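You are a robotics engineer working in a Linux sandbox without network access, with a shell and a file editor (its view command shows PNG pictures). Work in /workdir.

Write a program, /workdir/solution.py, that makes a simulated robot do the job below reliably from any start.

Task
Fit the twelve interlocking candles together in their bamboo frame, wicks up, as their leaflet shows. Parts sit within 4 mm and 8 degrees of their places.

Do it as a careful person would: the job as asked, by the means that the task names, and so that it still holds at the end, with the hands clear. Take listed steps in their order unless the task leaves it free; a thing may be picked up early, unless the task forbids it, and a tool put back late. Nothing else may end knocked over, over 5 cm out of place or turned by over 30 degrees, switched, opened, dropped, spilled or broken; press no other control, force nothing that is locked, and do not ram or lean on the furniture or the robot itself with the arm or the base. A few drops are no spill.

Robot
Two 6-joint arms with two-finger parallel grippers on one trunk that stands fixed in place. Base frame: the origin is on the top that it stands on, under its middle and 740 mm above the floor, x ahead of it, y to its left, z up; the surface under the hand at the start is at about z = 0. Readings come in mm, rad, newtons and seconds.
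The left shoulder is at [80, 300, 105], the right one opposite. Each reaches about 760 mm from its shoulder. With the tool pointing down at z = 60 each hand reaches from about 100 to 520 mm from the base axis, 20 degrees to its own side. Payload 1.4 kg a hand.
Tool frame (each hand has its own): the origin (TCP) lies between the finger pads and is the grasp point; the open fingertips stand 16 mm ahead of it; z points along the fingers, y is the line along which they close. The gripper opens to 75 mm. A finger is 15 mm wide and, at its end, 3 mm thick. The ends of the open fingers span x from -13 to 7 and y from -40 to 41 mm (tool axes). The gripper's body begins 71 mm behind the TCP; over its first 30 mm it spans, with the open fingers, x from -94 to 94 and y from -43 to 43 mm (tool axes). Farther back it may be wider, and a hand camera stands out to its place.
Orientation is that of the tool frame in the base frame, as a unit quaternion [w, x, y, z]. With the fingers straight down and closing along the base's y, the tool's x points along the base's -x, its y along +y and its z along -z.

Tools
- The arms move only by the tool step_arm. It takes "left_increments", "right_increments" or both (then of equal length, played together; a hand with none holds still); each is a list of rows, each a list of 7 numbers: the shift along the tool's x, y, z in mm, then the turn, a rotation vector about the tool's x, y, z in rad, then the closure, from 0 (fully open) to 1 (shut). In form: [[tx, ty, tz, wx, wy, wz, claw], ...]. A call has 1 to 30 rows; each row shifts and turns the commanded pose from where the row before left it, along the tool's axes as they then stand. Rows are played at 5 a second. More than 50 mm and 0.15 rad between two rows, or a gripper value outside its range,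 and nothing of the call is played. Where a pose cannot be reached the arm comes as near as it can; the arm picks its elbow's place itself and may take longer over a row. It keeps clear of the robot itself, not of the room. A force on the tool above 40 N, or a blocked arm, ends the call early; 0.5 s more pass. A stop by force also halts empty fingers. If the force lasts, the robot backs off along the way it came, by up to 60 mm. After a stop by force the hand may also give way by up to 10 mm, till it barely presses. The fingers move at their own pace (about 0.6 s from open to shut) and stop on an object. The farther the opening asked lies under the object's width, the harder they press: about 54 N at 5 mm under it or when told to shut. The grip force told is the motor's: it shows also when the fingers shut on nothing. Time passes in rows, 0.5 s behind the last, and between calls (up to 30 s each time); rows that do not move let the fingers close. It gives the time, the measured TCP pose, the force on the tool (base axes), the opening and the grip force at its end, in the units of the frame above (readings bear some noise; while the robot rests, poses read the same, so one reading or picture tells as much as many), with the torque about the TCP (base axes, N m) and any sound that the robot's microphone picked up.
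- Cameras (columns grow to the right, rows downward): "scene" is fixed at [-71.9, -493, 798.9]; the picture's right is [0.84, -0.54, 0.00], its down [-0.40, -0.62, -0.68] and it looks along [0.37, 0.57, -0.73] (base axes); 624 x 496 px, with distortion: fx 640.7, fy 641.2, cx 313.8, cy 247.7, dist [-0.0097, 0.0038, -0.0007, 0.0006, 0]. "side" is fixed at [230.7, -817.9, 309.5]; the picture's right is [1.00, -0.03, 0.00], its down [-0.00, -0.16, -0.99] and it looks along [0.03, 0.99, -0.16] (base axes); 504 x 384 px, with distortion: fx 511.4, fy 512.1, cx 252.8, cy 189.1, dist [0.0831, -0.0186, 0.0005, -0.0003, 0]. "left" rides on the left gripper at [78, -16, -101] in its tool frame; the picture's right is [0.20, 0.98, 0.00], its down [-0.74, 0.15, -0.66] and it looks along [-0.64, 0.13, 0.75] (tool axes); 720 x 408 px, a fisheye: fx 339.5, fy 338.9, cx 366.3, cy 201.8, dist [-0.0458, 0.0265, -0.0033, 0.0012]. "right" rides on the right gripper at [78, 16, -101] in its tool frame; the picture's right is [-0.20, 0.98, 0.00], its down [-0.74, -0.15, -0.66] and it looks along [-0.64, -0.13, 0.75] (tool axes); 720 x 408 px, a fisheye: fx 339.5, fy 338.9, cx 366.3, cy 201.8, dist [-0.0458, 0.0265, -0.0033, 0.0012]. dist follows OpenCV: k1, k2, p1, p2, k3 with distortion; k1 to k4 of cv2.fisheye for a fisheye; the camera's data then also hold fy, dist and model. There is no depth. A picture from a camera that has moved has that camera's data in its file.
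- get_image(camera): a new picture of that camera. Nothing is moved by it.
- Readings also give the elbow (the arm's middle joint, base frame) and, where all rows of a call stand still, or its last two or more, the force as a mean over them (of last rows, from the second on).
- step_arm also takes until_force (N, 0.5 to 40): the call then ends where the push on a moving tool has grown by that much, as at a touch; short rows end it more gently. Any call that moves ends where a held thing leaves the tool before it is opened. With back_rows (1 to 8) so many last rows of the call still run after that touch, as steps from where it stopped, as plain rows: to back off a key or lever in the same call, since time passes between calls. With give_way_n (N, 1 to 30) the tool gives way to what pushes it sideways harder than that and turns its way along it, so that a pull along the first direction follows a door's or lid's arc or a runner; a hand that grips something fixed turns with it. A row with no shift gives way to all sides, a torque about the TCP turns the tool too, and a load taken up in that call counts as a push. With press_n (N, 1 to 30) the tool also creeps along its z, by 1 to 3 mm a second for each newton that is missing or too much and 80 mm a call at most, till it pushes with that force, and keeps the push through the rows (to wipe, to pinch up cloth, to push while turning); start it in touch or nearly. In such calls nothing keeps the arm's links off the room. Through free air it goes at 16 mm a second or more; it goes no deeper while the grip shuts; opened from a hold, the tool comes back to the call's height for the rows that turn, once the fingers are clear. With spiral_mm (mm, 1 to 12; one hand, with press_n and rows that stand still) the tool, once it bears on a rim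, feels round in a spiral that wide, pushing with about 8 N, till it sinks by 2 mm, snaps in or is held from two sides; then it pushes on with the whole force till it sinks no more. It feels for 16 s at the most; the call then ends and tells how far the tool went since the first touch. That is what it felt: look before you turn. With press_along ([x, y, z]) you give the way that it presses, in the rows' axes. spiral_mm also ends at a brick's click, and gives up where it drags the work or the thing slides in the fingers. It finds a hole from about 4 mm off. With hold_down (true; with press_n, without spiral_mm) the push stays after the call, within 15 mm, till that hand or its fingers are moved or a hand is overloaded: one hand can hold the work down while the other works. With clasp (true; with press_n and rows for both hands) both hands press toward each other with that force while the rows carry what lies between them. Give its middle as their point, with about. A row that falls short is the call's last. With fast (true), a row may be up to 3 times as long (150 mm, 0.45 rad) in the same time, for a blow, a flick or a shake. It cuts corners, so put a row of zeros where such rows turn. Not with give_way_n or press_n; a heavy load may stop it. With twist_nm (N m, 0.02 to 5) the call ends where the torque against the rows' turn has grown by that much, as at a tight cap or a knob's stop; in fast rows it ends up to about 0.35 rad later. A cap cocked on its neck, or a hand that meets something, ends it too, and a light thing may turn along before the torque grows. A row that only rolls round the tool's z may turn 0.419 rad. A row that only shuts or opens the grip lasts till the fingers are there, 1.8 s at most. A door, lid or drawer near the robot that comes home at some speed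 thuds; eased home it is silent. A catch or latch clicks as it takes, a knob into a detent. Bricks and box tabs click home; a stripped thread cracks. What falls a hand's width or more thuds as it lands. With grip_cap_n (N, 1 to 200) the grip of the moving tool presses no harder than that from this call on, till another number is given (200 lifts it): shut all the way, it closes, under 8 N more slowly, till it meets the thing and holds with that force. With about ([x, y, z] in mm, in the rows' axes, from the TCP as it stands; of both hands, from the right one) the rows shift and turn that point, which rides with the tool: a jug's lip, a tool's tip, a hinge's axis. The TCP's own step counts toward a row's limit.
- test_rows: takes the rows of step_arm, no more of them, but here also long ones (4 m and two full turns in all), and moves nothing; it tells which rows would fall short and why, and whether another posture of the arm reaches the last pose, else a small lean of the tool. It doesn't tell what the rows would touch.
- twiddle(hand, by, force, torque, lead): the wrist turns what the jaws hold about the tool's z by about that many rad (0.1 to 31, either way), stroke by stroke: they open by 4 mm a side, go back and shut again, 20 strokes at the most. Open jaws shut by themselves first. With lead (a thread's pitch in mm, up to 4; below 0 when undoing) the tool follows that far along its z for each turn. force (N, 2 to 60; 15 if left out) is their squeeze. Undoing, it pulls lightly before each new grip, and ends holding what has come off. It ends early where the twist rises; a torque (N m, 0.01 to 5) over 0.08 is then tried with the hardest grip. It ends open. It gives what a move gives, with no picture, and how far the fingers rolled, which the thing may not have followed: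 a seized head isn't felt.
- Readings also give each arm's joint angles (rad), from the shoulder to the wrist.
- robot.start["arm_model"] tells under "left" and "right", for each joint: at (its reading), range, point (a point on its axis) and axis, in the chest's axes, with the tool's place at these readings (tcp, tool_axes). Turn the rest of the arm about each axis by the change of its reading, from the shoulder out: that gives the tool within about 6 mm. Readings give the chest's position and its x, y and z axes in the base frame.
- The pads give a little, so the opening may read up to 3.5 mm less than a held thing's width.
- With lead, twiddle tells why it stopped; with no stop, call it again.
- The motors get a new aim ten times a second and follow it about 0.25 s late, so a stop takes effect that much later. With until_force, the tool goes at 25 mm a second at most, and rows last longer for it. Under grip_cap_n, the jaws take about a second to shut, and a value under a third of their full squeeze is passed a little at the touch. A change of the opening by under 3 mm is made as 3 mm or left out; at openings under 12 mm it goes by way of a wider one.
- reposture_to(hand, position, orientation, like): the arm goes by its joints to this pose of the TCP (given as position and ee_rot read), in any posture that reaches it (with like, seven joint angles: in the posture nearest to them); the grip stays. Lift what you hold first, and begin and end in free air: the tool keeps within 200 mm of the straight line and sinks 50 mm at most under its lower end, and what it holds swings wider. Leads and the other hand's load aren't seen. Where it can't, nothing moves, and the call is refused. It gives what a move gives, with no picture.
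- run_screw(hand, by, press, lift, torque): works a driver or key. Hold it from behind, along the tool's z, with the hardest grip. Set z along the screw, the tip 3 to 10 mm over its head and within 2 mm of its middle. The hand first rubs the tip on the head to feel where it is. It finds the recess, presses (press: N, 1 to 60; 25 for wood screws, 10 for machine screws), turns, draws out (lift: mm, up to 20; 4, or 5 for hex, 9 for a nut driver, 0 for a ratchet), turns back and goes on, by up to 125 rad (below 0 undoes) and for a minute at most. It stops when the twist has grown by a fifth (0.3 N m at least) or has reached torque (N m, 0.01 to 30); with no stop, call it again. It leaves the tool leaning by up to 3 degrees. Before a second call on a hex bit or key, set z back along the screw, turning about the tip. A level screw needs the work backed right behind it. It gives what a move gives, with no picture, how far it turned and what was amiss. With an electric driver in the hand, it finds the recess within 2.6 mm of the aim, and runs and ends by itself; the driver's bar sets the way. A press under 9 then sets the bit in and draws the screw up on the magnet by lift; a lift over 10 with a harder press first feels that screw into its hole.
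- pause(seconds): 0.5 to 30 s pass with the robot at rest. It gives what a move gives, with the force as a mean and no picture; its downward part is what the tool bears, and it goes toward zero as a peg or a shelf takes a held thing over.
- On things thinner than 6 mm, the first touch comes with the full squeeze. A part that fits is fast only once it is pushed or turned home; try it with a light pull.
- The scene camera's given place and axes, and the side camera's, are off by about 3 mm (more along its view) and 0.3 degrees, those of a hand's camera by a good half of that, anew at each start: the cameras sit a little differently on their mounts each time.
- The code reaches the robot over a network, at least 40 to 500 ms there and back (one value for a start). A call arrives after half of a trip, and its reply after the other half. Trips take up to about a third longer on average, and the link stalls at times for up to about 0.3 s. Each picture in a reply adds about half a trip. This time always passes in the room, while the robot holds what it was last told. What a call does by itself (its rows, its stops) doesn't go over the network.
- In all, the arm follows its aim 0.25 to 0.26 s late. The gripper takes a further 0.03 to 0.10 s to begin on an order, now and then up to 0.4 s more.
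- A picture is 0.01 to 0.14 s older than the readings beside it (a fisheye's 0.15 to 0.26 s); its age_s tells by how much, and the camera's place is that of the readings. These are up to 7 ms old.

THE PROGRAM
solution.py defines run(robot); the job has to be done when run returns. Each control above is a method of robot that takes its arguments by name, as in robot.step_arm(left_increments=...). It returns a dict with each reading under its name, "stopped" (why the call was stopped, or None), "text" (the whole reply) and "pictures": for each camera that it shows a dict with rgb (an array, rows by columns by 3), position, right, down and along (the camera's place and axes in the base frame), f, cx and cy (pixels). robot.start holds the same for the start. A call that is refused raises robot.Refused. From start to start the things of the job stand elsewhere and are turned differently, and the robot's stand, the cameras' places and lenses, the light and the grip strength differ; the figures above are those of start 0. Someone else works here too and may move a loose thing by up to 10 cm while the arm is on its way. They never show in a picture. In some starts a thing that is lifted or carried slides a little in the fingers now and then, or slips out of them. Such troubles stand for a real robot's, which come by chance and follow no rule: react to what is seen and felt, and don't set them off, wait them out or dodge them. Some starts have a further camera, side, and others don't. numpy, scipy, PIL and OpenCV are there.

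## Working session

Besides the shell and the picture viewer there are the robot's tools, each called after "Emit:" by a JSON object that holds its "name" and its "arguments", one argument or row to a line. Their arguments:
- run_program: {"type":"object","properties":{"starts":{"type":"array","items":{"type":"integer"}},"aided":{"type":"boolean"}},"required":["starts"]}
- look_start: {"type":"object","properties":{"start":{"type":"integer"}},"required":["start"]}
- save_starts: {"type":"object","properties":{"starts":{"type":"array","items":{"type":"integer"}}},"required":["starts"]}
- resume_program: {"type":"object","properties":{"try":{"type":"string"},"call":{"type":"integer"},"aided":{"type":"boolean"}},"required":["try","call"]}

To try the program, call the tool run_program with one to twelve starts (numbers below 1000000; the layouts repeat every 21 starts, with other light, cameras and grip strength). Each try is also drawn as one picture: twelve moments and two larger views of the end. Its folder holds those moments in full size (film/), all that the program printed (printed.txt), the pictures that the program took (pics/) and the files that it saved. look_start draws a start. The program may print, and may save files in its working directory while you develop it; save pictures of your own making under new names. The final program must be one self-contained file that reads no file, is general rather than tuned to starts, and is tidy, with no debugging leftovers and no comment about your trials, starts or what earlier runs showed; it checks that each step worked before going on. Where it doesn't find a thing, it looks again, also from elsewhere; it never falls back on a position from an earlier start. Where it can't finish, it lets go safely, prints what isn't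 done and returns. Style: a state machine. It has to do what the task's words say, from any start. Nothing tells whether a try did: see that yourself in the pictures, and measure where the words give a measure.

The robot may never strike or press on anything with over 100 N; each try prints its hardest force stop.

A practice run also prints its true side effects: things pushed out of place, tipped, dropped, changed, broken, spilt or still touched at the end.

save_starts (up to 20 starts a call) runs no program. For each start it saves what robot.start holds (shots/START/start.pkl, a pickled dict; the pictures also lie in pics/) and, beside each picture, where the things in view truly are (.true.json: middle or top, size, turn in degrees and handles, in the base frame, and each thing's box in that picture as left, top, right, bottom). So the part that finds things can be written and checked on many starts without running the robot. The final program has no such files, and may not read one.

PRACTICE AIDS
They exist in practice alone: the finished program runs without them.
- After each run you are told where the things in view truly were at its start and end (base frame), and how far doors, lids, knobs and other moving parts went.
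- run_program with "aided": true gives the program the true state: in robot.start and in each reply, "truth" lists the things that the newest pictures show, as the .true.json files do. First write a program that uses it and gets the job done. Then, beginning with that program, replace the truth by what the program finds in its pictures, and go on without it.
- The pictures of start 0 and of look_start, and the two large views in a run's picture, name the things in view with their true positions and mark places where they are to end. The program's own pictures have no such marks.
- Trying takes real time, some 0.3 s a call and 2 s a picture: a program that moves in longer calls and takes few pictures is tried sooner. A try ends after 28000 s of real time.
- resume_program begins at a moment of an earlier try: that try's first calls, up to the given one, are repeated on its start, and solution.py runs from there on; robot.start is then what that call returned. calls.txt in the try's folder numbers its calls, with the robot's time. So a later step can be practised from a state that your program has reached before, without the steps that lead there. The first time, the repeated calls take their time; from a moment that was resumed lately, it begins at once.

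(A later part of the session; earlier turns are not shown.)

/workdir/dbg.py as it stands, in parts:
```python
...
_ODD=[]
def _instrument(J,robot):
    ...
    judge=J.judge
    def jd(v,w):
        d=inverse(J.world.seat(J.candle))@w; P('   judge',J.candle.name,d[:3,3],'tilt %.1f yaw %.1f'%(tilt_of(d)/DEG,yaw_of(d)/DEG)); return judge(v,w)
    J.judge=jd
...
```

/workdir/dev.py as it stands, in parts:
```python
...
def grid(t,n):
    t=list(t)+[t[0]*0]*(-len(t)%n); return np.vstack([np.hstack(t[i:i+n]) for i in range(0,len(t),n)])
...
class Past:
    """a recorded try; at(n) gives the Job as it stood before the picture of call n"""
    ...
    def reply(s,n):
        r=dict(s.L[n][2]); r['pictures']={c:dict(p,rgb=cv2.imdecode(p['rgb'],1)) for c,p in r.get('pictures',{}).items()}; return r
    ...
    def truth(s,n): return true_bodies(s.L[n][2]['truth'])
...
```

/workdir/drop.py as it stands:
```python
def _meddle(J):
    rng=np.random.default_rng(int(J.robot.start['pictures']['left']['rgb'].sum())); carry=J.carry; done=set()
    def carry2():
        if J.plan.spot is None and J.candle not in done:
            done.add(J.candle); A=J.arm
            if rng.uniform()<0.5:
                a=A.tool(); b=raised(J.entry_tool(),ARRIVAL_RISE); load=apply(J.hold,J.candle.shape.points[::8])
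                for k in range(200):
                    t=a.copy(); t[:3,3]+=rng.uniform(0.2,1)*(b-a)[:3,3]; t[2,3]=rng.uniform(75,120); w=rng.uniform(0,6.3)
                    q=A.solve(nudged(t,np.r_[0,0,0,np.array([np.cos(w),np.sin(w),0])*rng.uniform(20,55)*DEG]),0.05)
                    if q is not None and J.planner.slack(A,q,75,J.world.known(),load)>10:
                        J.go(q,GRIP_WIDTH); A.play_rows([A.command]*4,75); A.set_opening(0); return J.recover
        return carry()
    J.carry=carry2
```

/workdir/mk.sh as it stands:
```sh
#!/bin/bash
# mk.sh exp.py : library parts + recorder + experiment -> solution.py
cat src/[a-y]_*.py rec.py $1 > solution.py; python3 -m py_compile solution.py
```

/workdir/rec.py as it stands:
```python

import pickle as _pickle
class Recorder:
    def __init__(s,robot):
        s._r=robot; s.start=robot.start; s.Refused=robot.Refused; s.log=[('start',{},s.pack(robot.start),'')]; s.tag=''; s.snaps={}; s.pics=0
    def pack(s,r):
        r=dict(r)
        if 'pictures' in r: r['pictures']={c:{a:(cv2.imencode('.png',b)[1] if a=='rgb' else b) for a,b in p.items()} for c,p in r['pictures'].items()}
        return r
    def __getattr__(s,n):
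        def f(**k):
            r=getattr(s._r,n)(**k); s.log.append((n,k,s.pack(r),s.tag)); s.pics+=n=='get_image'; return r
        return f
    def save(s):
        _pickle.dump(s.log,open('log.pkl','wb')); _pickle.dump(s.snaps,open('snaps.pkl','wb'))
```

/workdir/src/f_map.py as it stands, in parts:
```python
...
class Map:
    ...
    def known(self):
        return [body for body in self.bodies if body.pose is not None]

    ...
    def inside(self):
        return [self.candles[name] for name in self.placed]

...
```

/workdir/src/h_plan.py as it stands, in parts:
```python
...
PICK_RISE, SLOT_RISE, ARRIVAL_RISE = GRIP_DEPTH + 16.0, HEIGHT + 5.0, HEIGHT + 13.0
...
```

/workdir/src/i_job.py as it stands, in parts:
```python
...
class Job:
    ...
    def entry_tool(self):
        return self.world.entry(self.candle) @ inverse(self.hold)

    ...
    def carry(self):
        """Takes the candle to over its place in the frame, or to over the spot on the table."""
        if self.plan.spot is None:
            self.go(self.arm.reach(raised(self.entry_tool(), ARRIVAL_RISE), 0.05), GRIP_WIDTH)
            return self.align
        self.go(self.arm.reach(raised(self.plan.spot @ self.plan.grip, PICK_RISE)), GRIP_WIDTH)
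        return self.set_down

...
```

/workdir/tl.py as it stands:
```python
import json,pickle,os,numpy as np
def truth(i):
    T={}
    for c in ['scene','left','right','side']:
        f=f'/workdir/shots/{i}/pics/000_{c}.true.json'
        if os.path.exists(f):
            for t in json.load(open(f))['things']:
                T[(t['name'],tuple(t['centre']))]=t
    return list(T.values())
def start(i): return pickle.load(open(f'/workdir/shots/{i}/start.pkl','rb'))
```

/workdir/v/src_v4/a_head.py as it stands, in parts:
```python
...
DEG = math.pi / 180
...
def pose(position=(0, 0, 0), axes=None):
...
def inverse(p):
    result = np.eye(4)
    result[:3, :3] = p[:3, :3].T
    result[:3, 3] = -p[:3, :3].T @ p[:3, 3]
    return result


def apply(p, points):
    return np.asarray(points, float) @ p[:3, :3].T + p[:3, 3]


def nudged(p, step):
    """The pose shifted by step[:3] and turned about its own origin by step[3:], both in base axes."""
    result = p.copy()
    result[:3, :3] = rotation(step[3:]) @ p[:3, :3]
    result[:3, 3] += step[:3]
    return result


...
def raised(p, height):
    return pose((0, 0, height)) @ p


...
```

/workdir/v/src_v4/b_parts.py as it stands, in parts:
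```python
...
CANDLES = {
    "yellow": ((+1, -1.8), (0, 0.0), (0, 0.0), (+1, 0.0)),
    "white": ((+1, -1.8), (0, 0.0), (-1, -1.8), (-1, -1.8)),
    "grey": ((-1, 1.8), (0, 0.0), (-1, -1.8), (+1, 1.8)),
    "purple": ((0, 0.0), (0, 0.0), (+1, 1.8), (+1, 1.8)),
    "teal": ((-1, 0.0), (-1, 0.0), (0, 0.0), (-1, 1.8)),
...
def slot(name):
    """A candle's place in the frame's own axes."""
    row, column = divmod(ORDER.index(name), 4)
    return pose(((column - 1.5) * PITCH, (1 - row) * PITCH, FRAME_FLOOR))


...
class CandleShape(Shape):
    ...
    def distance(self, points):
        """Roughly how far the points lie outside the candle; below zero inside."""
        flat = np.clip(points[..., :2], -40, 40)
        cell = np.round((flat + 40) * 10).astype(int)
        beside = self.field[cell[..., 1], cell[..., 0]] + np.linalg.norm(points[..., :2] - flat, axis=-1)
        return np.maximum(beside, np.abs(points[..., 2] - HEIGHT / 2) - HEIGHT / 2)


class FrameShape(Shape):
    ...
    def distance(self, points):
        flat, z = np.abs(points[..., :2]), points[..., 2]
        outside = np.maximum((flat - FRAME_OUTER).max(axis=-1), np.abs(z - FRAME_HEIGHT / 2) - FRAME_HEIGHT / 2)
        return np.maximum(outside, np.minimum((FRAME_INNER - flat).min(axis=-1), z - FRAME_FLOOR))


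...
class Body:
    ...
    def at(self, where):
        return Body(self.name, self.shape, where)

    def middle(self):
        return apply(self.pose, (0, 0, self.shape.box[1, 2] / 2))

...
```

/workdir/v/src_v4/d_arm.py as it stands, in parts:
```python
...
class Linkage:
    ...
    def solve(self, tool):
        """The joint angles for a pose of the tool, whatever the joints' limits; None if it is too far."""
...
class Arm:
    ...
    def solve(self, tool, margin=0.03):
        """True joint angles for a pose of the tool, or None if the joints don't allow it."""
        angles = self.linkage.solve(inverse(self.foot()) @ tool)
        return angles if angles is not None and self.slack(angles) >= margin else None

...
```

```bash
cd /workdir && export OMP_NUM_THREADS=1 OPENBLAS_NUM_THREADS=1 && cat > t46.py <<'E'
# history of true offsets of some candles in the frame
from dev import *
P=Past(sys.argv[1]); names=sys.argv[2].split(','); old=None
for n,(f,k,r,tag) in enumerate(P.L):
    if f!='get_image': continue
    B=P.truth(n)
    if 'frame' not in B: continue
    E={m:(inverse(B['frame'].pose@slot(m))@B[m].pose)[:3,3] for m in names if m in B}; E={m:e[:2].round(1).tolist() for m,e in E.items() if np.abs(e).max()<6}
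    if E!=old and E: print(n,tag,P.snaps.get(n,{}).get('candle'),E,B['frame'].pose[:2,3])
    old=E
E
python3 t46.py 017_start50 yellow,white,teal | head -30; grep -n "judge\|-> release\|-> insert" runs/017_start50/trace.txt | head -8; sed -n '/-> align/,/judge yellow/p' runs/017_start50/trace.txt | head -22 | cut -c1-220
```

```text
56 check yellow {'yellow': [1.2, -1.1]} [409.  78.]
76 check white {'yellow': [1.0, -2.0], 'white': [0.4, -2.3]} [409.  78.]
95 check grey {'yellow': [1.1, -2.0], 'white': [0.4, -2.3]} [409.  78.]
134 check teal {'yellow': [1.9, -2.3], 'white': [1.4, -2.5], 'teal': [2.8, -2.2]} [409.  78.]
152 check pink {'yellow': [2.0, -2.2], 'white': [2.4, -2.8], 'teal': [2.8, -2.2]} [409.  78.]
201 check orange {'yellow': [2.0, -2.2], 'white': [2.4, -2.7], 'teal': [1.7, -3.0]} [409.  78.]
219 check blue {'yellow': [2.0, -2.2], 'white': [2.4, -2.7], 'teal': [2.0, -1.0]} [409.  78.]
251 check brown {'yellow': [2.0, -2.2], 'white': [2.6, -1.7], 'teal': [2.0, -1.0]} [409.  78.]
32:[48|16|51] align -> insert 
37:[52|16|52] insert -> release width 34.2
42:[56|17|52]    judge yellow [ 0.39 -0.74  0.54] tilt 0.9 yaw -0.1
59:[68|20|55] align -> insert 
64:[72|20|55] insert -> release width 34.2
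69:[76|21|55]    judge white [-0.22 -2.46  0.23] tilt 0.3 yaw -0.3
85:[87|24|57] align -> insert 
90:[91|24|57] insert -> release width 34.2
[44|14|50] carry -> align width 34.2
[45|15|51]    look yel pur tea ora blu bro fra shift [-0.1 -0.1 -0.8] hold change [-0.42  0.31 -0.35] [-0.28  0.64  0.2 ] off [ 0.19 -2.09 45.9 ] [-0.15 -1.06 -0.19] entry [-0.82 -1.15  0.  ]
[46|15|51]      settle 1 [0.3  0.94 0.66]
[47|16|51]    look yel pur tea ora blu bro fra shift [0.1 0.  0.2] hold change [ 0.01 -0.01  0.03] [ 0.01  0.07 -0.04] off [ 0.62  0.89 39.43] [ 0.01 -0.19 -0.  ] entry [-0.82 -1.15  0.  ]
[48|16|51]      settle 1 [ 0.21  0.19 -1.07]
[48|16|51] align -> insert 
[49|16|51]      glide to 26.6 [-0.02  0.44 -0.58] F [ 1.6 -0.4  0. ]
[50|16|52]      glide to 18.5 [-0.55  1.17 -1.08] F [ 1.8 -1.9  0.8]
[51|16|52]      glide to 6.5 [0.61 0.62 0.83] F [ 0.9 -1.1 -0.6]
[52|16|52]      glide to 0.5 [0.35 0.34 0.83] F [ 0.  -0.6 -0.1]
[52|16|52] insert -> release width 34.2
[54|16|52]      glide to 38.1 [ 0.25  1.25 -1.07] F [-2.   0.9 -0.6]
[55|16|52]      settle 1 [-0.43  0.63  1.73]
[55|16|52] release -> check 
[56|17|52]    look whi pur tea ora blu bro fra shift [ 0.1 -0.1 -0.4] 
[56|17|52]    judge yellow [ 0.39 -0.74  0.54] tilt 0.9 yaw -0.1
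[63|18|53] carry -> align width 34.2
[64|19|54]    look whi yel pur tea blu bro fra shift [0.6 0.3 0.5] hold change [-2.2  -0.26 -2.36] [ 0.16 -0.1  -0.37] off [-0.16 -1.01 49.33] [-0.1   0.13  0.03] entry [-1.03 -0.8   0.5 ]
[65|19|54]      settle 1 [ 0.57  1.   -0.85]
[66|20|55]    look whi yel pur tea blu bro fra shift [-0.5 -0.3 -0.1] hold change [ 0.16  0.04 -0.23] [-0.08  0.04 -0.03] off [ 0.29  0.95 37.75] [ 0.14 -0.21  0.58] entry [-1.18 -0.82  0.  ]
[67|20|55]      settle 1 [ 1.03  0.37 -0.56]
[68|20|55]      settle 1 [ 0.12 -0.14  1.13]
```

```bash
cd /workdir && cat > drop2.py <<'E'
_meddle1=_meddle
def _meddle(J):
    rng=np.random.default_rng(int(J.robot.start['pictures']['right']['rgb'].sum())); carry=J.carry; done=set()
    def carry3():
        W=J.world
        if J.plan.spot is None and J.candle not in done and W.frame.pose is not None:
            done.add(J.candle)
            if rng.uniform()<0.2:
                F=W.frame.pose; rest=[b for b in W.known() if b.name in CANDLES and b.name not in W.placed]
                for k in range(300):
                    w=rng.uniform(0,6.3); d=rng.uniform(30,100); G=nudged(F,(d*np.cos(w),d*np.sin(w),0,0,0,rng.uniform(-20,20)*DEG)); f=W.frame.at(G); pts=apply(G,f.shape.points[::4])
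                    if all(b.distance(pts).min()>8 and f.distance(b.middle())>10 for b in rest) and J.planner.room.distance(pts).min()>10 and J.arm.solve(raised(G@inverse(F)@J.entry_tool(),ARRIVAL_RISE),0.05) is not None:
                        for b in W.inside()+[W.frame]: b.pose=G@inverse(F)@b.pose
                        _ODD.append('FRAME%.0f@%d'%(d,len(J.robot.log)-1)); break
        return carry()
    J.carry=carry3; _meddle1(J)
E
sed 's/rng.uniform()<0.5:/rng.uniform()<0.25:/' drop.py > v/drop_q.py; cat v/drop_q.py drop2.py dbg.py > dropdbg2.py; ./mk.sh dropdbg2.py
```

```text
(no output)
```

Emit:
{"name": "run_program", "arguments": {
  "starts": [43,46,47,48,53,58],
  "aided": true
}}

```text
start 43: the program ran to its end; ended at 1345 s after 505 calls; force stops 0; side effects: none; picture: runs/018_start43/film.png
truly, at the start (base frame, mm): bamboo candle frame middle [378.0, 168.0, 13.0], turned -37.0 degrees; yellow interlocking candle middle [178.0, 349.0, 17.0], turned -130.0 degrees; white interlocking candle middle [437.0, -34.0, 17.0], turned 9.0 degrees; grey interlocking candle middle [495.0, 408.0, 17.0], turned 89.0 degrees; purple interlocking candle middle [146.0, 147.0, 17.0], turned 120.0 degrees; teal interlocking candle middle [259.0, 15.0, 17.0], turned -106.0 degrees; pink interlocking candle middle [416.0, 377.0, 17.0], turned -14.0 degrees; green interlocking candle middle [283.0, 337.0, 17.0], turned -41.0 degrees; orange interlocking candle middle [231.0, 237.0, 17.0], turned -8.0 degrees; blue interlocking candle middle [10.0, 92.0, 17.0], turned -177.0 degrees; brown interlocking candle middle [326.0, -10.0, 17.0], turned -99.0 degrees; red interlocking candle middle [174.0, 248.0, 17.0], turned -98.0 degrees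; black interlocking candle middle [351.0, 425.0, 17.0], turned 1.0 degrees; wick pin middle [415.0, -242.0, 64.0], turned 90.0 degrees; corner post middle [390.0, -190.0, 55.0], turned -90.0 degrees; corner post middle [440.0, -190.0, 55.0], turned -90.0 degrees
truly, at the end (base frame, mm): bamboo candle frame middle [378.0, 168.0, 13.0], turned -37.0 degrees; yellow interlocking candle middle [357.0, 220.0, 31.0], turned -37.0 degrees; white interlocking candle middle [388.0, 203.0, 31.0], turned -37.0 degrees; grey interlocking candle middle [410.0, 181.0, 31.0], turned -36.0 degrees; purple interlocking candle middle [435.0, 163.0, 31.0], turned -36.0 degrees; teal interlocking candle middle [334.0, 199.0, 31.0], turned -38.0 degrees; pink interlocking candle middle [359.0, 181.0, 31.0], turned -37.0 degrees; green interlocking candle middle [388.0, 152.0, 31.0], turned -37.0 degrees; orange interlocking candle middle [421.0, 135.0, 31.0], turned -36.0 degrees; blue interlocking candle middle [319.0, 172.0, 31.0], turned -37.0 degrees; brown interlocking candle middle [341.0, 150.0, 31.0], turned -38.0 degrees; red interlocking candle middle [370.0, 128.0, 31.0], turned -37.0 degrees; black interlocking candle middle [364.0, 23.0, 17.0], turned -60.0 degrees; smooth mould wall middle [226.0, -165.0, 48.0], turned -90.0 degrees; smooth mould wall middle [264.0, -165.0, 48.0], turned -90.0 degrees; fluted mould wall middle [302.0, -165.0, 48.0], turned -90.0 degrees
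The yellow candle has slipped out of the hand.
The grey candle has slipped out of the hand.
The purple candle has slipped out of the hand.
The green candle has slipped out of the hand.
The black candle has slipped out of the hand.
Not done (the frame part is not to be found). Not in the frame: black.
real 1872 placed 11 | recov:yel@33 s:yel=90/90@42 s:yel=0/0@58 recov:gre@105 s:gre=0/0@111 inspe:gre@111 recov:pur@146 s:pur=90/90@152 s:pur=180/180@167 s:pur=90/90@184 s:pur=0/0@201 inspe:pur@201 recov:gre@270 s:gre=0/0@276 inspe:gre@276 p:tea=1.0 p:gre=0.7 recov:bla@412 s:bla=0/0@418 inspe:bla@418 FRAME44@433 put_a:bla@435 searc:bla@440 aband:bla@504

start 46: the program ran to its end; ended at 858 s after 340 calls; force stops 0; side effects: none; picture: runs/018_start46/film.png
truly, at the start (base frame, mm): bamboo candle frame middle [355.0, 209.0, 13.0], turned -96.0 degrees; yellow interlocking candle middle [225.0, 106.0, 17.0], turned 97.0 degrees; white interlocking candle middle [392.0, -55.0, 17.0], turned -129.0 degrees; grey interlocking candle middle [303.0, 451.0, 17.0], turned -6.0 degrees; purple interlocking candle middle [305.0, 58.0, 17.0], turned -150.0 degrees; teal interlocking candle middle [391.0, 46.0, 17.0], turned 111.0 degrees; pink interlocking candle middle [151.0, 236.0, 17.0], turned -121.0 degrees; green interlocking candle middle [186.0, 439.0, 17.0], turned 171.0 degrees; orange interlocking candle middle [214.0, -2.0, 17.0], turned -119.0 degrees; blue interlocking candle middle [70.0, 112.0, 17.0], turned 55.0 degrees; brown interlocking candle middle [148.0, 125.0, 17.0], turned -105.0 degrees; red interlocking candle middle [295.0, 357.0, 17.0], turned 114.0 degrees; black interlocking candle middle [450.0, 358.0, 17.0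], turned 166.0 degrees; wick pin middle [415.0, -242.0, 64.0], turned 90.0 degrees; corner post middle [390.0, -190.0, 55.0], turned -90.0 degrees; corner post middle [440.0, -190.0, 55.0], turned -90.0 degrees
truly, at the end (base frame, mm): bamboo candle frame middle [350.0, 209.0, 13.0], turned -92.0 degrees; yellow interlocking candle middle [320.0, 161.0, 31.0], turned 88.0 degrees; white interlocking candle middle [314.0, 199.0, 31.0], turned 93.0 degrees; grey interlocking candle middle [421.0, 61.0, 17.0], turned -120.0 degrees; purple interlocking candle middle [322.0, 258.0, 31.0], turned 88.0 degrees; teal interlocking candle middle [344.0, 58.0, 17.0], turned 0.0 degrees; pink interlocking candle middle [151.0, 236.0, 17.0], turned -121.0 degrees; green interlocking candle middle [186.0, 439.0, 17.0], turned 171.0 degrees; orange interlocking candle middle [214.0, -2.0, 17.0], turned -119.0 degrees; blue interlocking candle middle [70.0, 112.0, 17.0], turned 55.0 degrees; brown interlocking candle middle [148.0, 125.0, 17.0], turned -105.0 degrees; red interlocking candle middle [295.0, 357.0, 17.0], turned 114.0 degrees; black interlocking candle middle [450.0, 358.0, 17.0], turned 166.0 degrees; smooth mould wall middle [226.0, -165.0, 48.0], turned -90.0 degrees; smooth mould wall middle [264.0, -165.0, 48.0], turned -90.0 degrees; fluted mould wall middle [302.0, -165.0, 48.0], turned -90.0 degrees
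The purple candle has slipped out of the hand.
CRASH TypeError: _instrument.<locals>.jd() got an unexpected keyword argument 'expected'
real 1304 placed 2 | slide@33 FRAME57@82 p:gre=2.1 recov:pur@113 s:pur=0/0@119 inspe:pur@130 FRAME45@138 put_a:pur@140 slide@143 put_a:pur@143 searc:pur@148 s:pur=90/90@154 s:pur=180/180@169 s:pur=90/90@184 s:pur=0/0@200 back_:tea@231 back_:tea@239 back_:tea@247 put_a:tea@248 inspe:tea@253 s:yel=1/0@270 s:whi=1/0@279 s:gre=0/0@283 s:whi=0/0@304 slide@312 searc:whi@338

start 47: the program ran to its end; ended at 803 s after 212 calls; force stops 0; side effects: none; picture: runs/018_start47/film.png
truly, at the start (base frame, mm): bamboo candle frame middle [329.0, 231.0, 13.0], turned -97.0 degrees; yellow interlocking candle middle [202.0, 62.0, 17.0], turned -60.0 degrees; white interlocking candle middle [397.0, -54.0, 17.0], turned -162.0 degrees; grey interlocking candle middle [235.0, 379.0, 17.0], turned 168.0 degrees; purple interlocking candle middle [330.0, 60.0, 17.0], turned -149.0 degrees; teal interlocking candle middle [447.0, 103.0, 17.0], turned -53.0 degrees; pink interlocking candle middle [497.0, 436.0, 17.0], turned 1.0 degrees; green interlocking candle middle [116.0, 125.0, 17.0], turned 103.0 degrees; orange interlocking candle middle [199.0, 211.0, 17.0], turned -162.0 degrees; blue interlocking candle middle [114.0, 23.0, 17.0], turned -25.0 degrees; brown interlocking candle middle [444.0, 283.0, 17.0], turned -87.0 degrees; red interlocking candle middle [322.0, 466.0, 17.0], turned -93.0 degrees; black interlocking candle middle [186.0, 464.0, 17.0], turned -1.0 degrees; wick pin middle [415.0, -242.0, 64.0], turned 90.0 degrees; corner post middle [390.0, -190.0, 55.0], turned -90.0 degrees; corner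 post middle [440.0, -190.0, 55.0], turned -90.0 degrees
truly, at the end (base frame, mm): bamboo candle frame middle [329.0, 231.0, 13.0], turned -97.0 degrees; yellow interlocking candle middle [366.0, 273.0, 31.0], turned -98.0 degrees; white interlocking candle middle [449.0, 183.0, 18.0], turned 70.0 degrees; grey interlocking candle middle [235.0, 379.0, 17.0], turned 168.0 degrees; purple interlocking candle middle [330.0, 60.0, 17.0], turned -149.0 degrees; teal interlocking candle middle [235.0, 83.0, 17.0], turned -39.0 degrees; pink interlocking candle middle [497.0, 436.0, 17.0], turned 1.0 degrees; green interlocking candle middle [131.0, 176.0, 17.0], turned 107.0 degrees; orange interlocking candle middle [199.0, 211.0, 17.0], turned -162.0 degrees; blue interlocking candle middle [114.0, 23.0, 17.0], turned -25.0 degrees; brown interlocking candle middle [444.0, 283.0, 17.0], turned -87.0 degrees; red interlocking candle middle [322.0, 466.0, 17.0], turned -93.0 degrees; black interlocking candle middle [186.0, 464.0, 17.0], turned -1.0 degrees; smooth mould wall middle [226.0, -165.0, 48.0], turned -90.0 degrees; smooth mould wall middle [264.0, -165.0, 48.0], turned -90.0 degrees; fluted mould wall middle [302.0, -165.0, 48.0], turned -90.0 degrees
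The white candle has slipped out of the hand.
Not done (the white part is not to be found). Not in the frame: white, grey, purple, teal, pink, green, orange, blue, brown, red, black.
real 1184 placed 1 | recov:whi@52 s:whi=90/90@72 s:whi=155/90@133 searc:whi@148 aband:whi@211

start 48: the program ran to its end; ended at 212 s after 76 calls; force stops 5, the hardest at 44 N; side effects: none; picture: runs/018_start48/film.png
truly, at the start (base frame, mm): bamboo candle frame middle [414.0, 91.0, 13.0], turned -81.0 degrees; yellow interlocking candle middle [261.0, -21.0, 17.0], turned -179.0 degrees; white interlocking candle middle [271.0, 118.0, 17.0], turned -15.0 degrees; grey interlocking candle middle [194.0, 97.0, 17.0], turned 52.0 degrees; purple interlocking candle middle [354.0, -61.0, 17.0], turned -53.0 degrees; teal interlocking candle middle [157.0, -22.0, 17.0], turned 173.0 degrees; pink interlocking candle middle [353.0, 252.0, 17.0], turned 68.0 degrees; green interlocking candle middle [439.0, 376.0, 17.0], turned 122.0 degrees; orange interlocking candle middle [472.0, -71.0, 17.0], turned 90.0 degrees; blue interlocking candle middle [235.0, -116.0, 17.0], turned 132.0 degrees; brown interlocking candle middle [291.0, 47.0, 17.0], turned 152.0 degrees; red interlocking candle middle [210.0, 327.0, 17.0], turned -17.0 degrees; black interlocking candle middle [443.0, 266.0, 17.0], turned -28.0 degrees; corner post middle [390.0, -290.0, 55.0], turned -90.0 degrees; corner post middle [440.0, -290.0, 55.0], turned -90.0 degrees; corner post middle [390.0, -240.0, 55.0], turned -90.0 degrees
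truly, at the end (base frame, mm): bamboo candle frame middle [414.0, 90.0, 13.0], turned -81.0 degrees; yellow interlocking candle middle [438.0, 164.0, 43.0], turned -1.0 degrees; white interlocking candle middle [271.0, 118.0, 17.0], turned -15.0 degrees; grey interlocking candle middle [194.0, 97.0, 17.0], turned 52.0 degrees; purple interlocking candle middle [354.0, -61.0, 17.0], turned -53.0 degrees; teal interlocking candle middle [157.0, -22.0, 17.0], turned 173.0 degrees; pink interlocking candle middle [353.0, 252.0, 17.0], turned 68.0 degrees; green interlocking candle middle [439.0, 376.0, 17.0], turned 122.0 degrees; orange interlocking candle middle [472.0, -71.0, 17.0], turned 90.0 degrees; blue interlocking candle middle [235.0, -116.0, 17.0], turned 132.0 degrees; brown interlocking candle middle [291.0, 47.0, 17.0], turned 152.0 degrees; red interlocking candle middle [210.0, 327.0, 17.0], turned -17.0 degrees; black interlocking candle middle [443.0, 266.0, 17.0], turned -28.0 degrees; smooth mould wall middle [226.0, -265.0, 48.0], turned -90.0 degrees; smooth mould wall middle [264.0, -265.0, 48.0], turned -90.0 degrees; fluted mould wall middle [302.0, -265.0, 48.0], turned -90.0 degrees
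A move ended early: stopped in row 7 (left hand): the force on the tool passed its limit at 40 N (the readings are from after the stop); the commanded pose is now the measured one
A move ended early: stopped in row 7 (left hand): the force on the tool passed its limit at 43 N (the readings are from after the stop); the commanded pose is now the measured one
A move ended early: stopped in row 8 (left hand): the force on the tool passed its limit at 43 N (the readings are from after the stop); the commanded pose is now the measured one
A move ended early: stopped in row 7 (left hand): the force on the tool passed its limit at 43 N (the readings are from after the stop); the commanded pose is now the measured one
A move ended early: stopped in row 8 (left hand): the force on the tool passed its limit at 44 N (the readings are from after the stop); the commanded pose is now the measured one
Not done (too many tries to put aside the yellow candle). Not in the frame: yellow, white, grey, purple, teal, pink, green, orange, blue, brown, red, black.
real 376 placed 0 | FRAME35@30 put_a:yel@33 recov:yel@36 put_a:yel@38 recov:yel@41 put_a:yel@43 recov:yel@46 put_a:yel@48 recov:yel@51 put_a:yel@53 recov:yel@56 put_a:yel@58 put_a:yel@62 put_a:yel@66 put_a:yel@70 aband:yel@70 put_a:yel@70 aband:yel@70

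start 53: the program ran to its end; ended at 1217 s after 398 calls; force stops 0; side effects: none; picture: runs/018_start53/film.png
truly, at the start (base frame, mm): bamboo candle frame middle [211.0, 153.0, 13.0], turned -85.0 degrees; yellow interlocking candle middle [410.0, 407.0, 17.0], turned -46.0 degrees; white interlocking candle middle [423.0, -44.0, 17.0], turned -1.0 degrees; grey interlocking candle middle [401.0, 129.0, 17.0], turned 124.0 degrees; purple interlocking candle middle [89.0, -47.0, 17.0], turned 177.0 degrees; teal interlocking candle middle [352.0, 59.0, 17.0], turned -67.0 degrees; green interlocking candle middle [277.0, 358.0, 17.0], turned 17.0 degrees; orange interlocking candle middle [245.0, 1.0, 17.0], turned 118.0 degrees; blue interlocking candle middle [220.0, -75.0, 17.0], turned 85.0 degrees; brown interlocking candle middle [371.0, -105.0, 17.0], turned 39.0 degrees; red interlocking candle middle [47.0, 109.0, 17.0], turned -95.0 degrees; black interlocking candle middle [416.0, 225.0, 17.0], turned 23.0 degrees; corner post middle [390.0, -240.0, 55.0], turned -90.0 degrees; wick pin middle [365.0, -292.0, 64.0], turned 90.0 degrees; corner post middle [340.0, -240.0, 55.0], turned -90.0 degrees; corner post middle [390.0, -190.0, 55.0], turned -90.0 degrees
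truly, at the end (base frame, mm): bamboo candle frame middle [211.0, 153.0, 13.0], turned -85.0 degrees; yellow interlocking candle middle [233.0, 203.0, 31.0], turned -88.0 degrees; white interlocking candle middle [240.0, 167.0, 31.0], turned -83.0 degrees; grey interlocking candle middle [240.0, 136.0, 31.0], turned -83.0 degrees; purple interlocking candle middle [243.0, 106.0, 31.0], turned -85.0 degrees; teal interlocking candle middle [202.0, 206.0, 31.0], turned -88.0 degrees; pink interlocking candle middle [204.0, 174.0, 31.0], turned -85.0 degrees; green interlocking candle middle [354.0, 159.0, 17.0], turned 40.0 degrees; orange interlocking candle middle [245.0, 1.0, 17.0], turned 118.0 degrees; blue interlocking candle middle [220.0, -75.0, 17.0], turned 85.0 degrees; brown interlocking candle middle [371.0, -105.0, 17.0], turned 39.0 degrees; red interlocking candle middle [47.0, 109.0, 17.0], turned -95.0 degrees; black interlocking candle middle [416.0, 225.0, 17.0], turned 23.0 degrees; smooth mould wall middle [214.0, -215.0, 48.0], turned -90.0 degrees; fluted mould wall middle [252.0, -215.0, 48.0], turned -90.0 degrees; smooth mould wall middle [176.0, -215.0, 48.0], turned -90.0 degrees
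A move ended early: stopped in row 1 (left hand): the held thing left the tool; the commanded pose is now the measured one
The purple candle has slipped out of the hand.
The pink candle has slipped out of the hand.
Not done (too many tries to plan for the yellow candle). Not in the frame: yellow, white, grey, purple, teal, pink, green, orange, blue, brown, red, black.
real 1755 placed 0 | FRAME45@30 slide@32 recov:pur@92 s:pur=0/0@99 inspe:pur@99 FRAME71@141 recov:pin@176 s:pin=180/180@182 s:pin=90/90@197 s:pin=0/0@215 inspe:pin@215 FRAME44@242 put_a:gre@244 s:gre=0/0@274 back_:gre@288 back_:gre@296 back_:gre@303 put_a:gre@304 inspe:gre@309 s:yel=90/0@339 s:whi=1/0@352 s:gre=1/0@359 s:pur=1/0@363 s:tea=3/0@380 s:pin=0/0@385 s:yel=3/0@389 s:yel=3/0@393 s:yel=3/0@397 aband:yel@397

start 58: the program ran to its end; ended at 947 s after 375 calls; force stops 0; side effects: none; picture: runs/018_start58/film.png
truly, at the start (base frame, mm): bamboo candle frame middle [276.0, 58.0, 13.0], turned -179.0 degrees; yellow interlocking candle middle [107.0, 78.0, 17.0], turned 120.0 degrees; white interlocking candle middle [398.0, -51.0, 17.0], turned 21.0 degrees; grey interlocking candle middle [429.0, 326.0, 17.0], turned -67.0 degrees; purple interlocking candle middle [443.0, 39.0, 17.0], turned 144.0 degrees; teal interlocking candle middle [383.0, -139.0, 17.0], turned -59.0 degrees; pink interlocking candle middle [385.0, 202.0, 17.0], turned -5.0 degrees; green interlocking candle middle [319.0, 332.0, 17.0], turned -118.0 degrees; orange interlocking candle middle [142.0, -4.0, 17.0], turned 15.0 degrees; blue interlocking candle middle [110.0, -148.0, 17.0], turned 21.0 degrees; brown interlocking candle middle [271.0, 169.0, 17.0], turned 63.0 degrees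; red interlocking candle middle [234.0, 392.0, 17.0], turned -160.0 degrees; black interlocking candle middle [212.0, 321.0, 17.0], turned 84.0 degrees; corner post middle [390.0, -290.0, 55.0], turned -90.0 degrees; corner post middle [440.0, -290.0, 55.0], turned -90.0 degrees; corner post middle [390.0, -240.0, 55.0], turned -90.0 degrees
truly, at the end (base frame, mm): bamboo candle frame middle [276.0, 58.0, 13.0], turned -179.0 degrees; yellow interlocking candle middle [323.0, 30.0, 31.0], turned -178.0 degrees; white interlocking candle middle [288.0, 23.0, 31.0], turned -178.0 degrees; grey interlocking candle middle [258.0, 28.0, 31.0], turned -179.0 degrees; purple interlocking candle middle [228.0, 28.0, 31.0], turned -179.0 degrees; teal interlocking candle middle [328.0, 60.0, 31.0], turned -178.0 degrees; pink interlocking candle middle [298.0, 60.0, 31.0], turned -178.0 degrees; green interlocking candle middle [294.0, 56.0, 65.0], turned 1.0 degrees; orange interlocking candle middle [142.0, -4.0, 17.0], turned 15.0 degrees; blue interlocking candle middle [110.0, -148.0, 17.0], turned 21.0 degrees; brown interlocking candle middle [271.0, 169.0, 17.0], turned 63.0 degrees; red interlocking candle middle [234.0, 392.0, 17.0], turned -160.0 degrees; black interlocking candle middle [212.0, 321.0, 17.0], turned 84.0 degrees; smooth mould wall middle [226.0, -265.0, 48.0], turned -90.0 degrees; smooth mould wall middle [264.0, -265.0, 48.0], turned -90.0 degrees; fluted mould wall middle [302.0, -265.0, 48.0], turned -90.0 degrees
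The yellow candle has slipped out of the hand.
The pink candle has slipped out of the hand.
Not done (too many tries to put aside the green candle). Not in the frame: green, orange, blue, brown, red, black.
real 1361 placed 6 | recov:yel@33 s:yel=27/27@40 FRAME34@77 recov:pin@173 s:pin=90/90@180 inspe:pin@195 FRAME74@223 put_a:gre@225 s:gre=0/0@239 put_a:gre@247 s:gre=0/0@257 put_a:gre@266 s:gre=0/0@279 put_a:gre@287 s:gre=0/0@297 put_a:gre@306 s:gre=0/0@319 put_a:gre@327 put_a:gre@340 s:gre=0/0@347 put_a:gre@355 s:gre=0/0@362 put_a:gre@370 aband:gre@370 put_a:gre@370 aband:gre@370
```

```bash
cd /workdir; sed -i 's/def jd(v,w):/def jd(v,w,**k):/; s/return judge(v,w)/return judge(v,w,**k)/' dbg.py; tr(){ awk -F'[][|]' -v a=$2 -v b=$3 '$2>=a && $2<=b' runs/$1/trace.txt | grep -v "glide\|settle" | cut -c1-${4:-170}; }; echo == 58; tr 018_start58 222 268; echo == 48; tr 018_start48 30 42;  echo == 47; tr 018_start47 52 150 130
```

```text
== 58
[223|51|124] grip -> carry width 34.1
[224|51|124] carry -> align width 34.1
[225|52|125]    look gre ora blu shift [0.6 1.4 0.6] hold change [0.43 0.03 0.48] [-0.03  0.23 -0.01] off [ 2.1   1.71 45.97] [0.14 0.09 0.04] entry [-1.4   0.92  0.  ]
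[225|52|125] align -> put_aside 
[225|52|125] put_aside -> carry green left (3, 0, 0, 50.0, 0) detour to [290. 260.] tilt 0 at None
[227|52|125] carry -> set_down width 34.1
[228|53|125]    look gre red bla shift [0.2 0.5 0.6] hold change [-0.1   0.   -0.21] [ 0.12 -0.65  0.32]
[231|53|125] set_down -> choose 
[231|53|125] choose -> search 
[233|54|127]    look  shift [0. 0. 0.] 
[236|55|128]    look gre bro red bla shift [ 0.  -0.7  1. ] 
[239|56|130]    look gre bro red bla fra shift [-0.9  0.4 -0.8] 
[239|56|130] search -> choose green at [290. 259.  17.] tilt 0 tumbled False | true ([281.0, 255.0, 17.0], 0)
[239|56|130] choose -> approach green left (2, 0, 0, 50.0, 0) IN at [290. 259.]
[241|57|131]    look gre bro red bla fra shift [ 1.  -0.9 -0.2] 
[242|57|131] approach -> grip 
[245|57|131] grip -> carry width 34.3
[246|57|131] carry -> align width 34.3
[247|58|132]    look gre bro bla shift [-0.1  0.3  1. ] hold change [ 0.32 -0.22 -0.4 ] [ 0.3 -0.3  0.5] off [ 0.91  0.97 49.01] [-0.11 -0.16 -0.4 ] entry [0. 0. 0.]
[247|58|132] align -> put_aside 
[247|58|133] put_aside -> carry green left (2, 0, 0, 50.0, 0) detour to [210. 220.] tilt 0 at None
[248|58|133] carry -> set_down width 34.3
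[249|59|134]    look gre bro red bla shift [ 0.4 -0.  -0.9] hold change [-0.21  0.09  0.41] [-0.12  0.11 -0.04]
[252|59|134] set_down -> choose 
[252|59|134] choose -> search 
[254|60|136]    look ora blu bro shift [-0.6  0.1 -0.2] 
[257|61|138]    look gre bla fra shift [-0.1  0.3 -0.1] 
[257|61|138] search -> choose green at [210. 219.  17.] tilt 0 tumbled False | true ([202.0, 214.0, 17.0], 0)
[258|61|138] choose -> approach green left (1, 0, 0, 50.0, 0) IN at [210. 219.]
[260|62|139]    look gre bro fra shift [-0.8 -1.  -0.1] 
[261|62|139] approach -> grip 
[264|62|139] grip -> carry width 34.1
[265|62|139] carry -> align width 34.1
[266|63|140]    look gre ora blu shift [1.2 1.1 0.2] hold change [ 0.7  -0.08 -0.25] [-0.    0.55  0.03] off [ 1.89  2.52 46.23] [ 0.83 -0.18  0.14] entry [0. 0. 0.]
[266|63|140] align -> put_aside 
[266|63|140] put_aside -> carry green left (1, 0, 0, 50.0, 0) detour to [210. 220.] tilt 0 at None
[267|63|140] carry -> set_down width 34.1
[268|64|141]    look gre bro shift [-0.2 -0.3 -0.3] hold change [-0.12  0.07  0.12] [-0.02 -0.08 -0.  ]
== 48
[30|11|33] grip -> carry width 33.9
[32|11|33] carry -> align width 33.9
[33|12|36]    look yel pin gre bla shift [ 0.8 -0.1  0.7] hold change [ 0.92 -0.17 -1.18] [ 0.36 -0.71  0.35] off [ 0.98 -0.97 48.86] [ 0.06 -1.3  -0.21] entry [-0.38 -1.
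[33|12|36] align -> put_aside 
[33|12|36] put_aside -> carry yellow left (3, 0, 0, 50.0, 0) detour to [430. 180.] tilt 0 at None
[34|12|36] carry -> set_down width 33.9
[35|13|39]    look yel whi pin red bla shift [-0.8  0.3 -0.3] hold change [ 0.12 -0.01 -0.05] [0.08 0.2  0.02]
[36|13|39] set_down RAISED Stopped('stopped in row 7 (left hand): the force on the tool passed its limit at 40 N (the readings are from after the stop); the commanded pos
[38|13|39] recover -> put_aside width 33.9
[38|13|39] put_aside -> carry yellow left (3, 0, 0, 50.0, 0) detour to [430. 180.] tilt 0 at None
[39|13|39] carry -> set_down width 33.9
[40|14|42]    look yel whi pin red bla shift [0.4 0.5 0.5] hold change [-0.03  0.15 -0.04] [-0.32  0.09  0.11]
[41|14|42] set_down RAISED Stopped('stopped in row 7 (left hand): the force on the tool passed its limit at 43 N (the readings are from after the stop); the commanded pos
== 47
[52|15|50] carry -> recover width 0.0
[54|15|50] recover -> choose width 0.0
[54|15|50] choose -> search 
[56|16|52]    look yel pur tea pin bro fra shift [-0.4 -0.6  1.5] 
[58|17|56]    look yel pur tea gre ora bro fra shift [0.4 0.3 0.4] 
[61|18|63]    look pur tea gre ora fra shift [-0.8 -1.3 -0.9] 
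[63|19|69]    look yel gre pur tea red fra shift [ 0.6  0.9 -0.1] 
[65|20|76]    look yel pur tea pin bro fra shift [ 0.2 -0.3 -0.5] 
[67|21|82]    look gre pin ora bro fra shift [-0.1  0.7  0.1] 
[69|22|88]    look yel gre pur tea pin red fra shift [0.3 0.1 0.3] 
[72|23|94]    look yel gre pur tea ora bro bla fra shift [-1.5  1.1  0.2] 
[72|23|100] search -> choose white at [433. 148.  24.] tilt 90 tumbled True | true ([430.0, 143.0, 28.0], 90)
[73|23|101] choose -> approach white left (3, 22, 0, 66.0, 1) detour to [466. 174.] tilt 90 at [417. 153.]
[75|24|102]    look whi gre tea gre ora bla fra shift [ 0.4  0.4 -0.9] 
[76|24|102] approach -> grip 
[79|24|102] grip -> carry width 33.4
[81|24|102] carry -> set_down width 33.4
[82|25|103]    look whi yel pur gre ora blu fra shift [ 0.1 -0.6 -0.3] hold change [ 0.49 -0.03 -0.99] [ 0.04 -1.57  0.23]
[85|25|103] set_down -> choose 
[85|25|103] choose -> search 
[87|26|104]    look yel pur tea pin bro fra shift [-0.3 -0.6 -1. ] 
[89|27|108]    look gre tea pin ora bro fra shift [-1.3  1.3  1.4] 
[92|28|113]    look yel tea gre ora fra shift [-0.1 -1.2 -1.3] 
[94|29|117]    look yel gre tea bro red fra shift [0.4 1.1 0.1] 
[96|30|122]    look yel pur tea pin bro fra shift [ 0.7 -0.8  0.2] 
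[98|31|126]    look gre pin ora bro fra shift [-0.5  0.8  0.6] 
[100|32|131]    look tea shift [-0.6  0.3 -0.5] 
[103|33|135]    look yel pur tea bro fra shift [-1.   2.1 -1.7] 
[105|34|139]    look yel gre pur tea ora bro bla fra shift [ 1.3 -1.6  1.2] 
[108|35|144]    look yel gre pur tea pin red fra shift [ 0.6 -0.3  0.4] 
[110|36|147]    look tea pin bro red fra shift [ 0.2 -0.2 -0.2] 
[112|37|151]    look yel gre pin ora bro bla fra shift [-0.1  0.2  0.9] 
[114|38|155]    look yel pur tea bro fra shift [-0.  -0.8 -0. ] 
[117|39|160]    look gre pur tea gre ora fra shift [0.9 0.5 0. ] 
[120|40|164]    look yel gre tea pin red bla fra shift [-0.3  0.  -0.7] 
[122|41|168]    look gre pin ora red bla fra shift [-0.4  0.1 -0.1] 
[125|42|173]    look  shift [0. 0. 0.] 
[127|43|177]    look pur shift [-0.3  0.8 -2. ] 
[129|44|181]    look yel pur gre ora blu bro fra shift [-0.6 -1.6  0.1] 
[131|45|185]    look gre pur tea gre ora fra shift [-0.2  1.6  0.4] 
[133|46|191]    look pur tea blu fra shift [ 0.4 -0.7 -0.4] 
[133|46|194] search -> choose white at [463.  68.  21.] tilt 155 tumbled True | true ([449.0, 183.0, 18.0], 90)
[134|46|195] choose -> approach teal right (0, 8, 16, 50.0, 0) detour to [230.  80.] tilt 0 at [451. 104.]
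[136|47|195]    look yel pur tea gre fra shift [-1.7 -0.3 -1. ] 
[137|47|195] approach -> grip 
[140|47|195] grip -> carry width 36.2
[141|47|195] carry -> set_down width 34.6
[142|48|196]    look tea yel gre blu bro fra shift [1.2 0.6 0.5] hold change [3.51 0.02 3.04] [ 0.36  0.55 -0.48]
[145|48|196] set_down -> choose 
[146|48|197] choose -> approach white left (0, -135, 0, 66.0, 0) detour to [430.  60.] tilt 180 at [469.  68.]
[148|49|198]    look yel pin bro fra shift [-0.7 -0.5 -1.4] 
[148|49|198] approach -> choose 
[148|49|198] choose -> search 
[150|50|199]    look bro shift [-0.6 -0.1  1.1] 
```

```bash
cd /workdir && export OMP_NUM_THREADS=1 OPENBLAS_NUM_THREADS=1 && sed -n '70,200p' dev.py; cat t38.py; cat t42.py; python3 - <<'E'
from dev import *
T=[]
for run,ns in (('018_start47',(87,92,89)),('018_start58',(225,247)),('018_start48',(33,))):
    P=Past(run)
    for n in ns: T.append(list(P.reply(n)['pictures'].values())[0]['rgb'][:,:,::-1])
cv2.imwrite('v/a.png',grid(T,2))
E
```

```text
    def truth(s,n): return true_bodies(s.L[n][2]['truth'])
    def at(s,n):
        s.n=n; d=pickle.loads(pickle.dumps(s.snaps[n]))
        if not hasattr(s,'J'): s.J=Job(s)
        J=s.J; W=J.world
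        for b,P,t in zip(W.bodies,d['poses'],d['told']): b.pose=P; b.told_from=t
        for b,t in zip(W.bodies,d.get('tumbled',[False]*13)): b.tumbled=t
        W.placed=d['placed']; W.covariance=d['cov']
        for A,v in zip(J.arms,d['arms']): vars(A).update(v)
        J.hold=d['hold']; J.candle=W.candles.get(d['candle']); J.arm=next(A for A in J.arms if A.side==d['arm'])
        return J
    def shown(s,n,scale=2,crop=(160,0,580,330)):
        J=s.at(n); a,k=s.snaps[n].get('args',((),{})); v,seen=J.look(*a,**k); B=J.world.known()
        if J.hold is not None: B=B+[J.candle.at(v.pose@inverse(J.arm.lens)@J.hold)]
        im=draw(v,B,scale,crop).copy(); cv2.putText(im,'%d %s'%(n,s.L[n][3]),(5,20),0,.6,(255,255,255),2); return im
from dev import *
import time
P=Past(sys.argv[1]); nm=sys.argv[2]; ims=[]; V=[]; G=[]; gone=sys.argv[2].split(','); nm=gone[0]
for n in map(int,sys.argv[3:]):
    J=P.at(n); W=J.world; c=W.candles[nm]; J.hold=None
    v=J.picture(J.arm)
    for g in gone:
        W.candles[g].pose=None; W.candles[g].tumbled=True
        if g in W.placed: W.placed.remove(g)
    W.absorb(J.arm,J.arm.measured,v); t=[x for x in P.L[n][2]['truth'] if x['name'].startswith(nm)]
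    t0=time.time(); g=list(W.guesses(v,c)); t1=time.time(); V=V[-2:]+[v]; G=G[-2:]+[g]
    if len(V)>1: W.adopt_tumbled(V,c,sum(G,[]))
    print(n,t and (t[0]['centre'],t[0]['yaw'],t[0]['tilt']),len(g),'%.1f %.1f'%(t1-t0,time.time()-t1),None if c.pose is None else (c.middle(),tilt_of(c.pose)/DEG,c.pose[:3,2],c.pose[:3,0],c.tumbled))
    if c.pose is not None:
        u=v.project(c.middle()).astype(int); x0=int(np.clip(u[0]-70,0,580)); y0=int(np.clip(u[1]-70,0,268))
        im=draw(v,[c],2,(x0,y0,x0+140,y0+140)).copy(); cv2.putText(im,str(n),(5,20),0,.6,(255,255,255),2); ims.append(im)
if ims: cv2.imwrite('v/%s.png'%nm,grid(ims,min(5,len(ims))))
from dev import *
# run n1 n2 ... : picture n with the map as it stood before the next picture
P=Past(sys.argv[1]); ims=[]; ks=sorted(P.snaps)
for n in map(int,sys.argv[3:]):
    n=min(ks,key=lambda k:abs(k-n)); J=P.at(n); a,k=P.snaps[n].get('args',((),{})); v,seen=J.look(*a,**k)
    nxt=[k for k in ks if k>n]; c=J.world.candles[sys.argv[2]]
    if nxt: c.pose=P.snaps[nxt[0]]['poses'][ORDER.index(c.name)]
    im=draw(v,[c] if c.pose is not None else [],2,(160,0,580,330)).copy(); cv2.putText(im,'%d %s'%(n,P.L[n][3]),(5,20),0,.6,(255,255,255),2); ims.append(im)
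cv2.imwrite('v/%s.png'%sys.argv[2],grid(ims,2))
```

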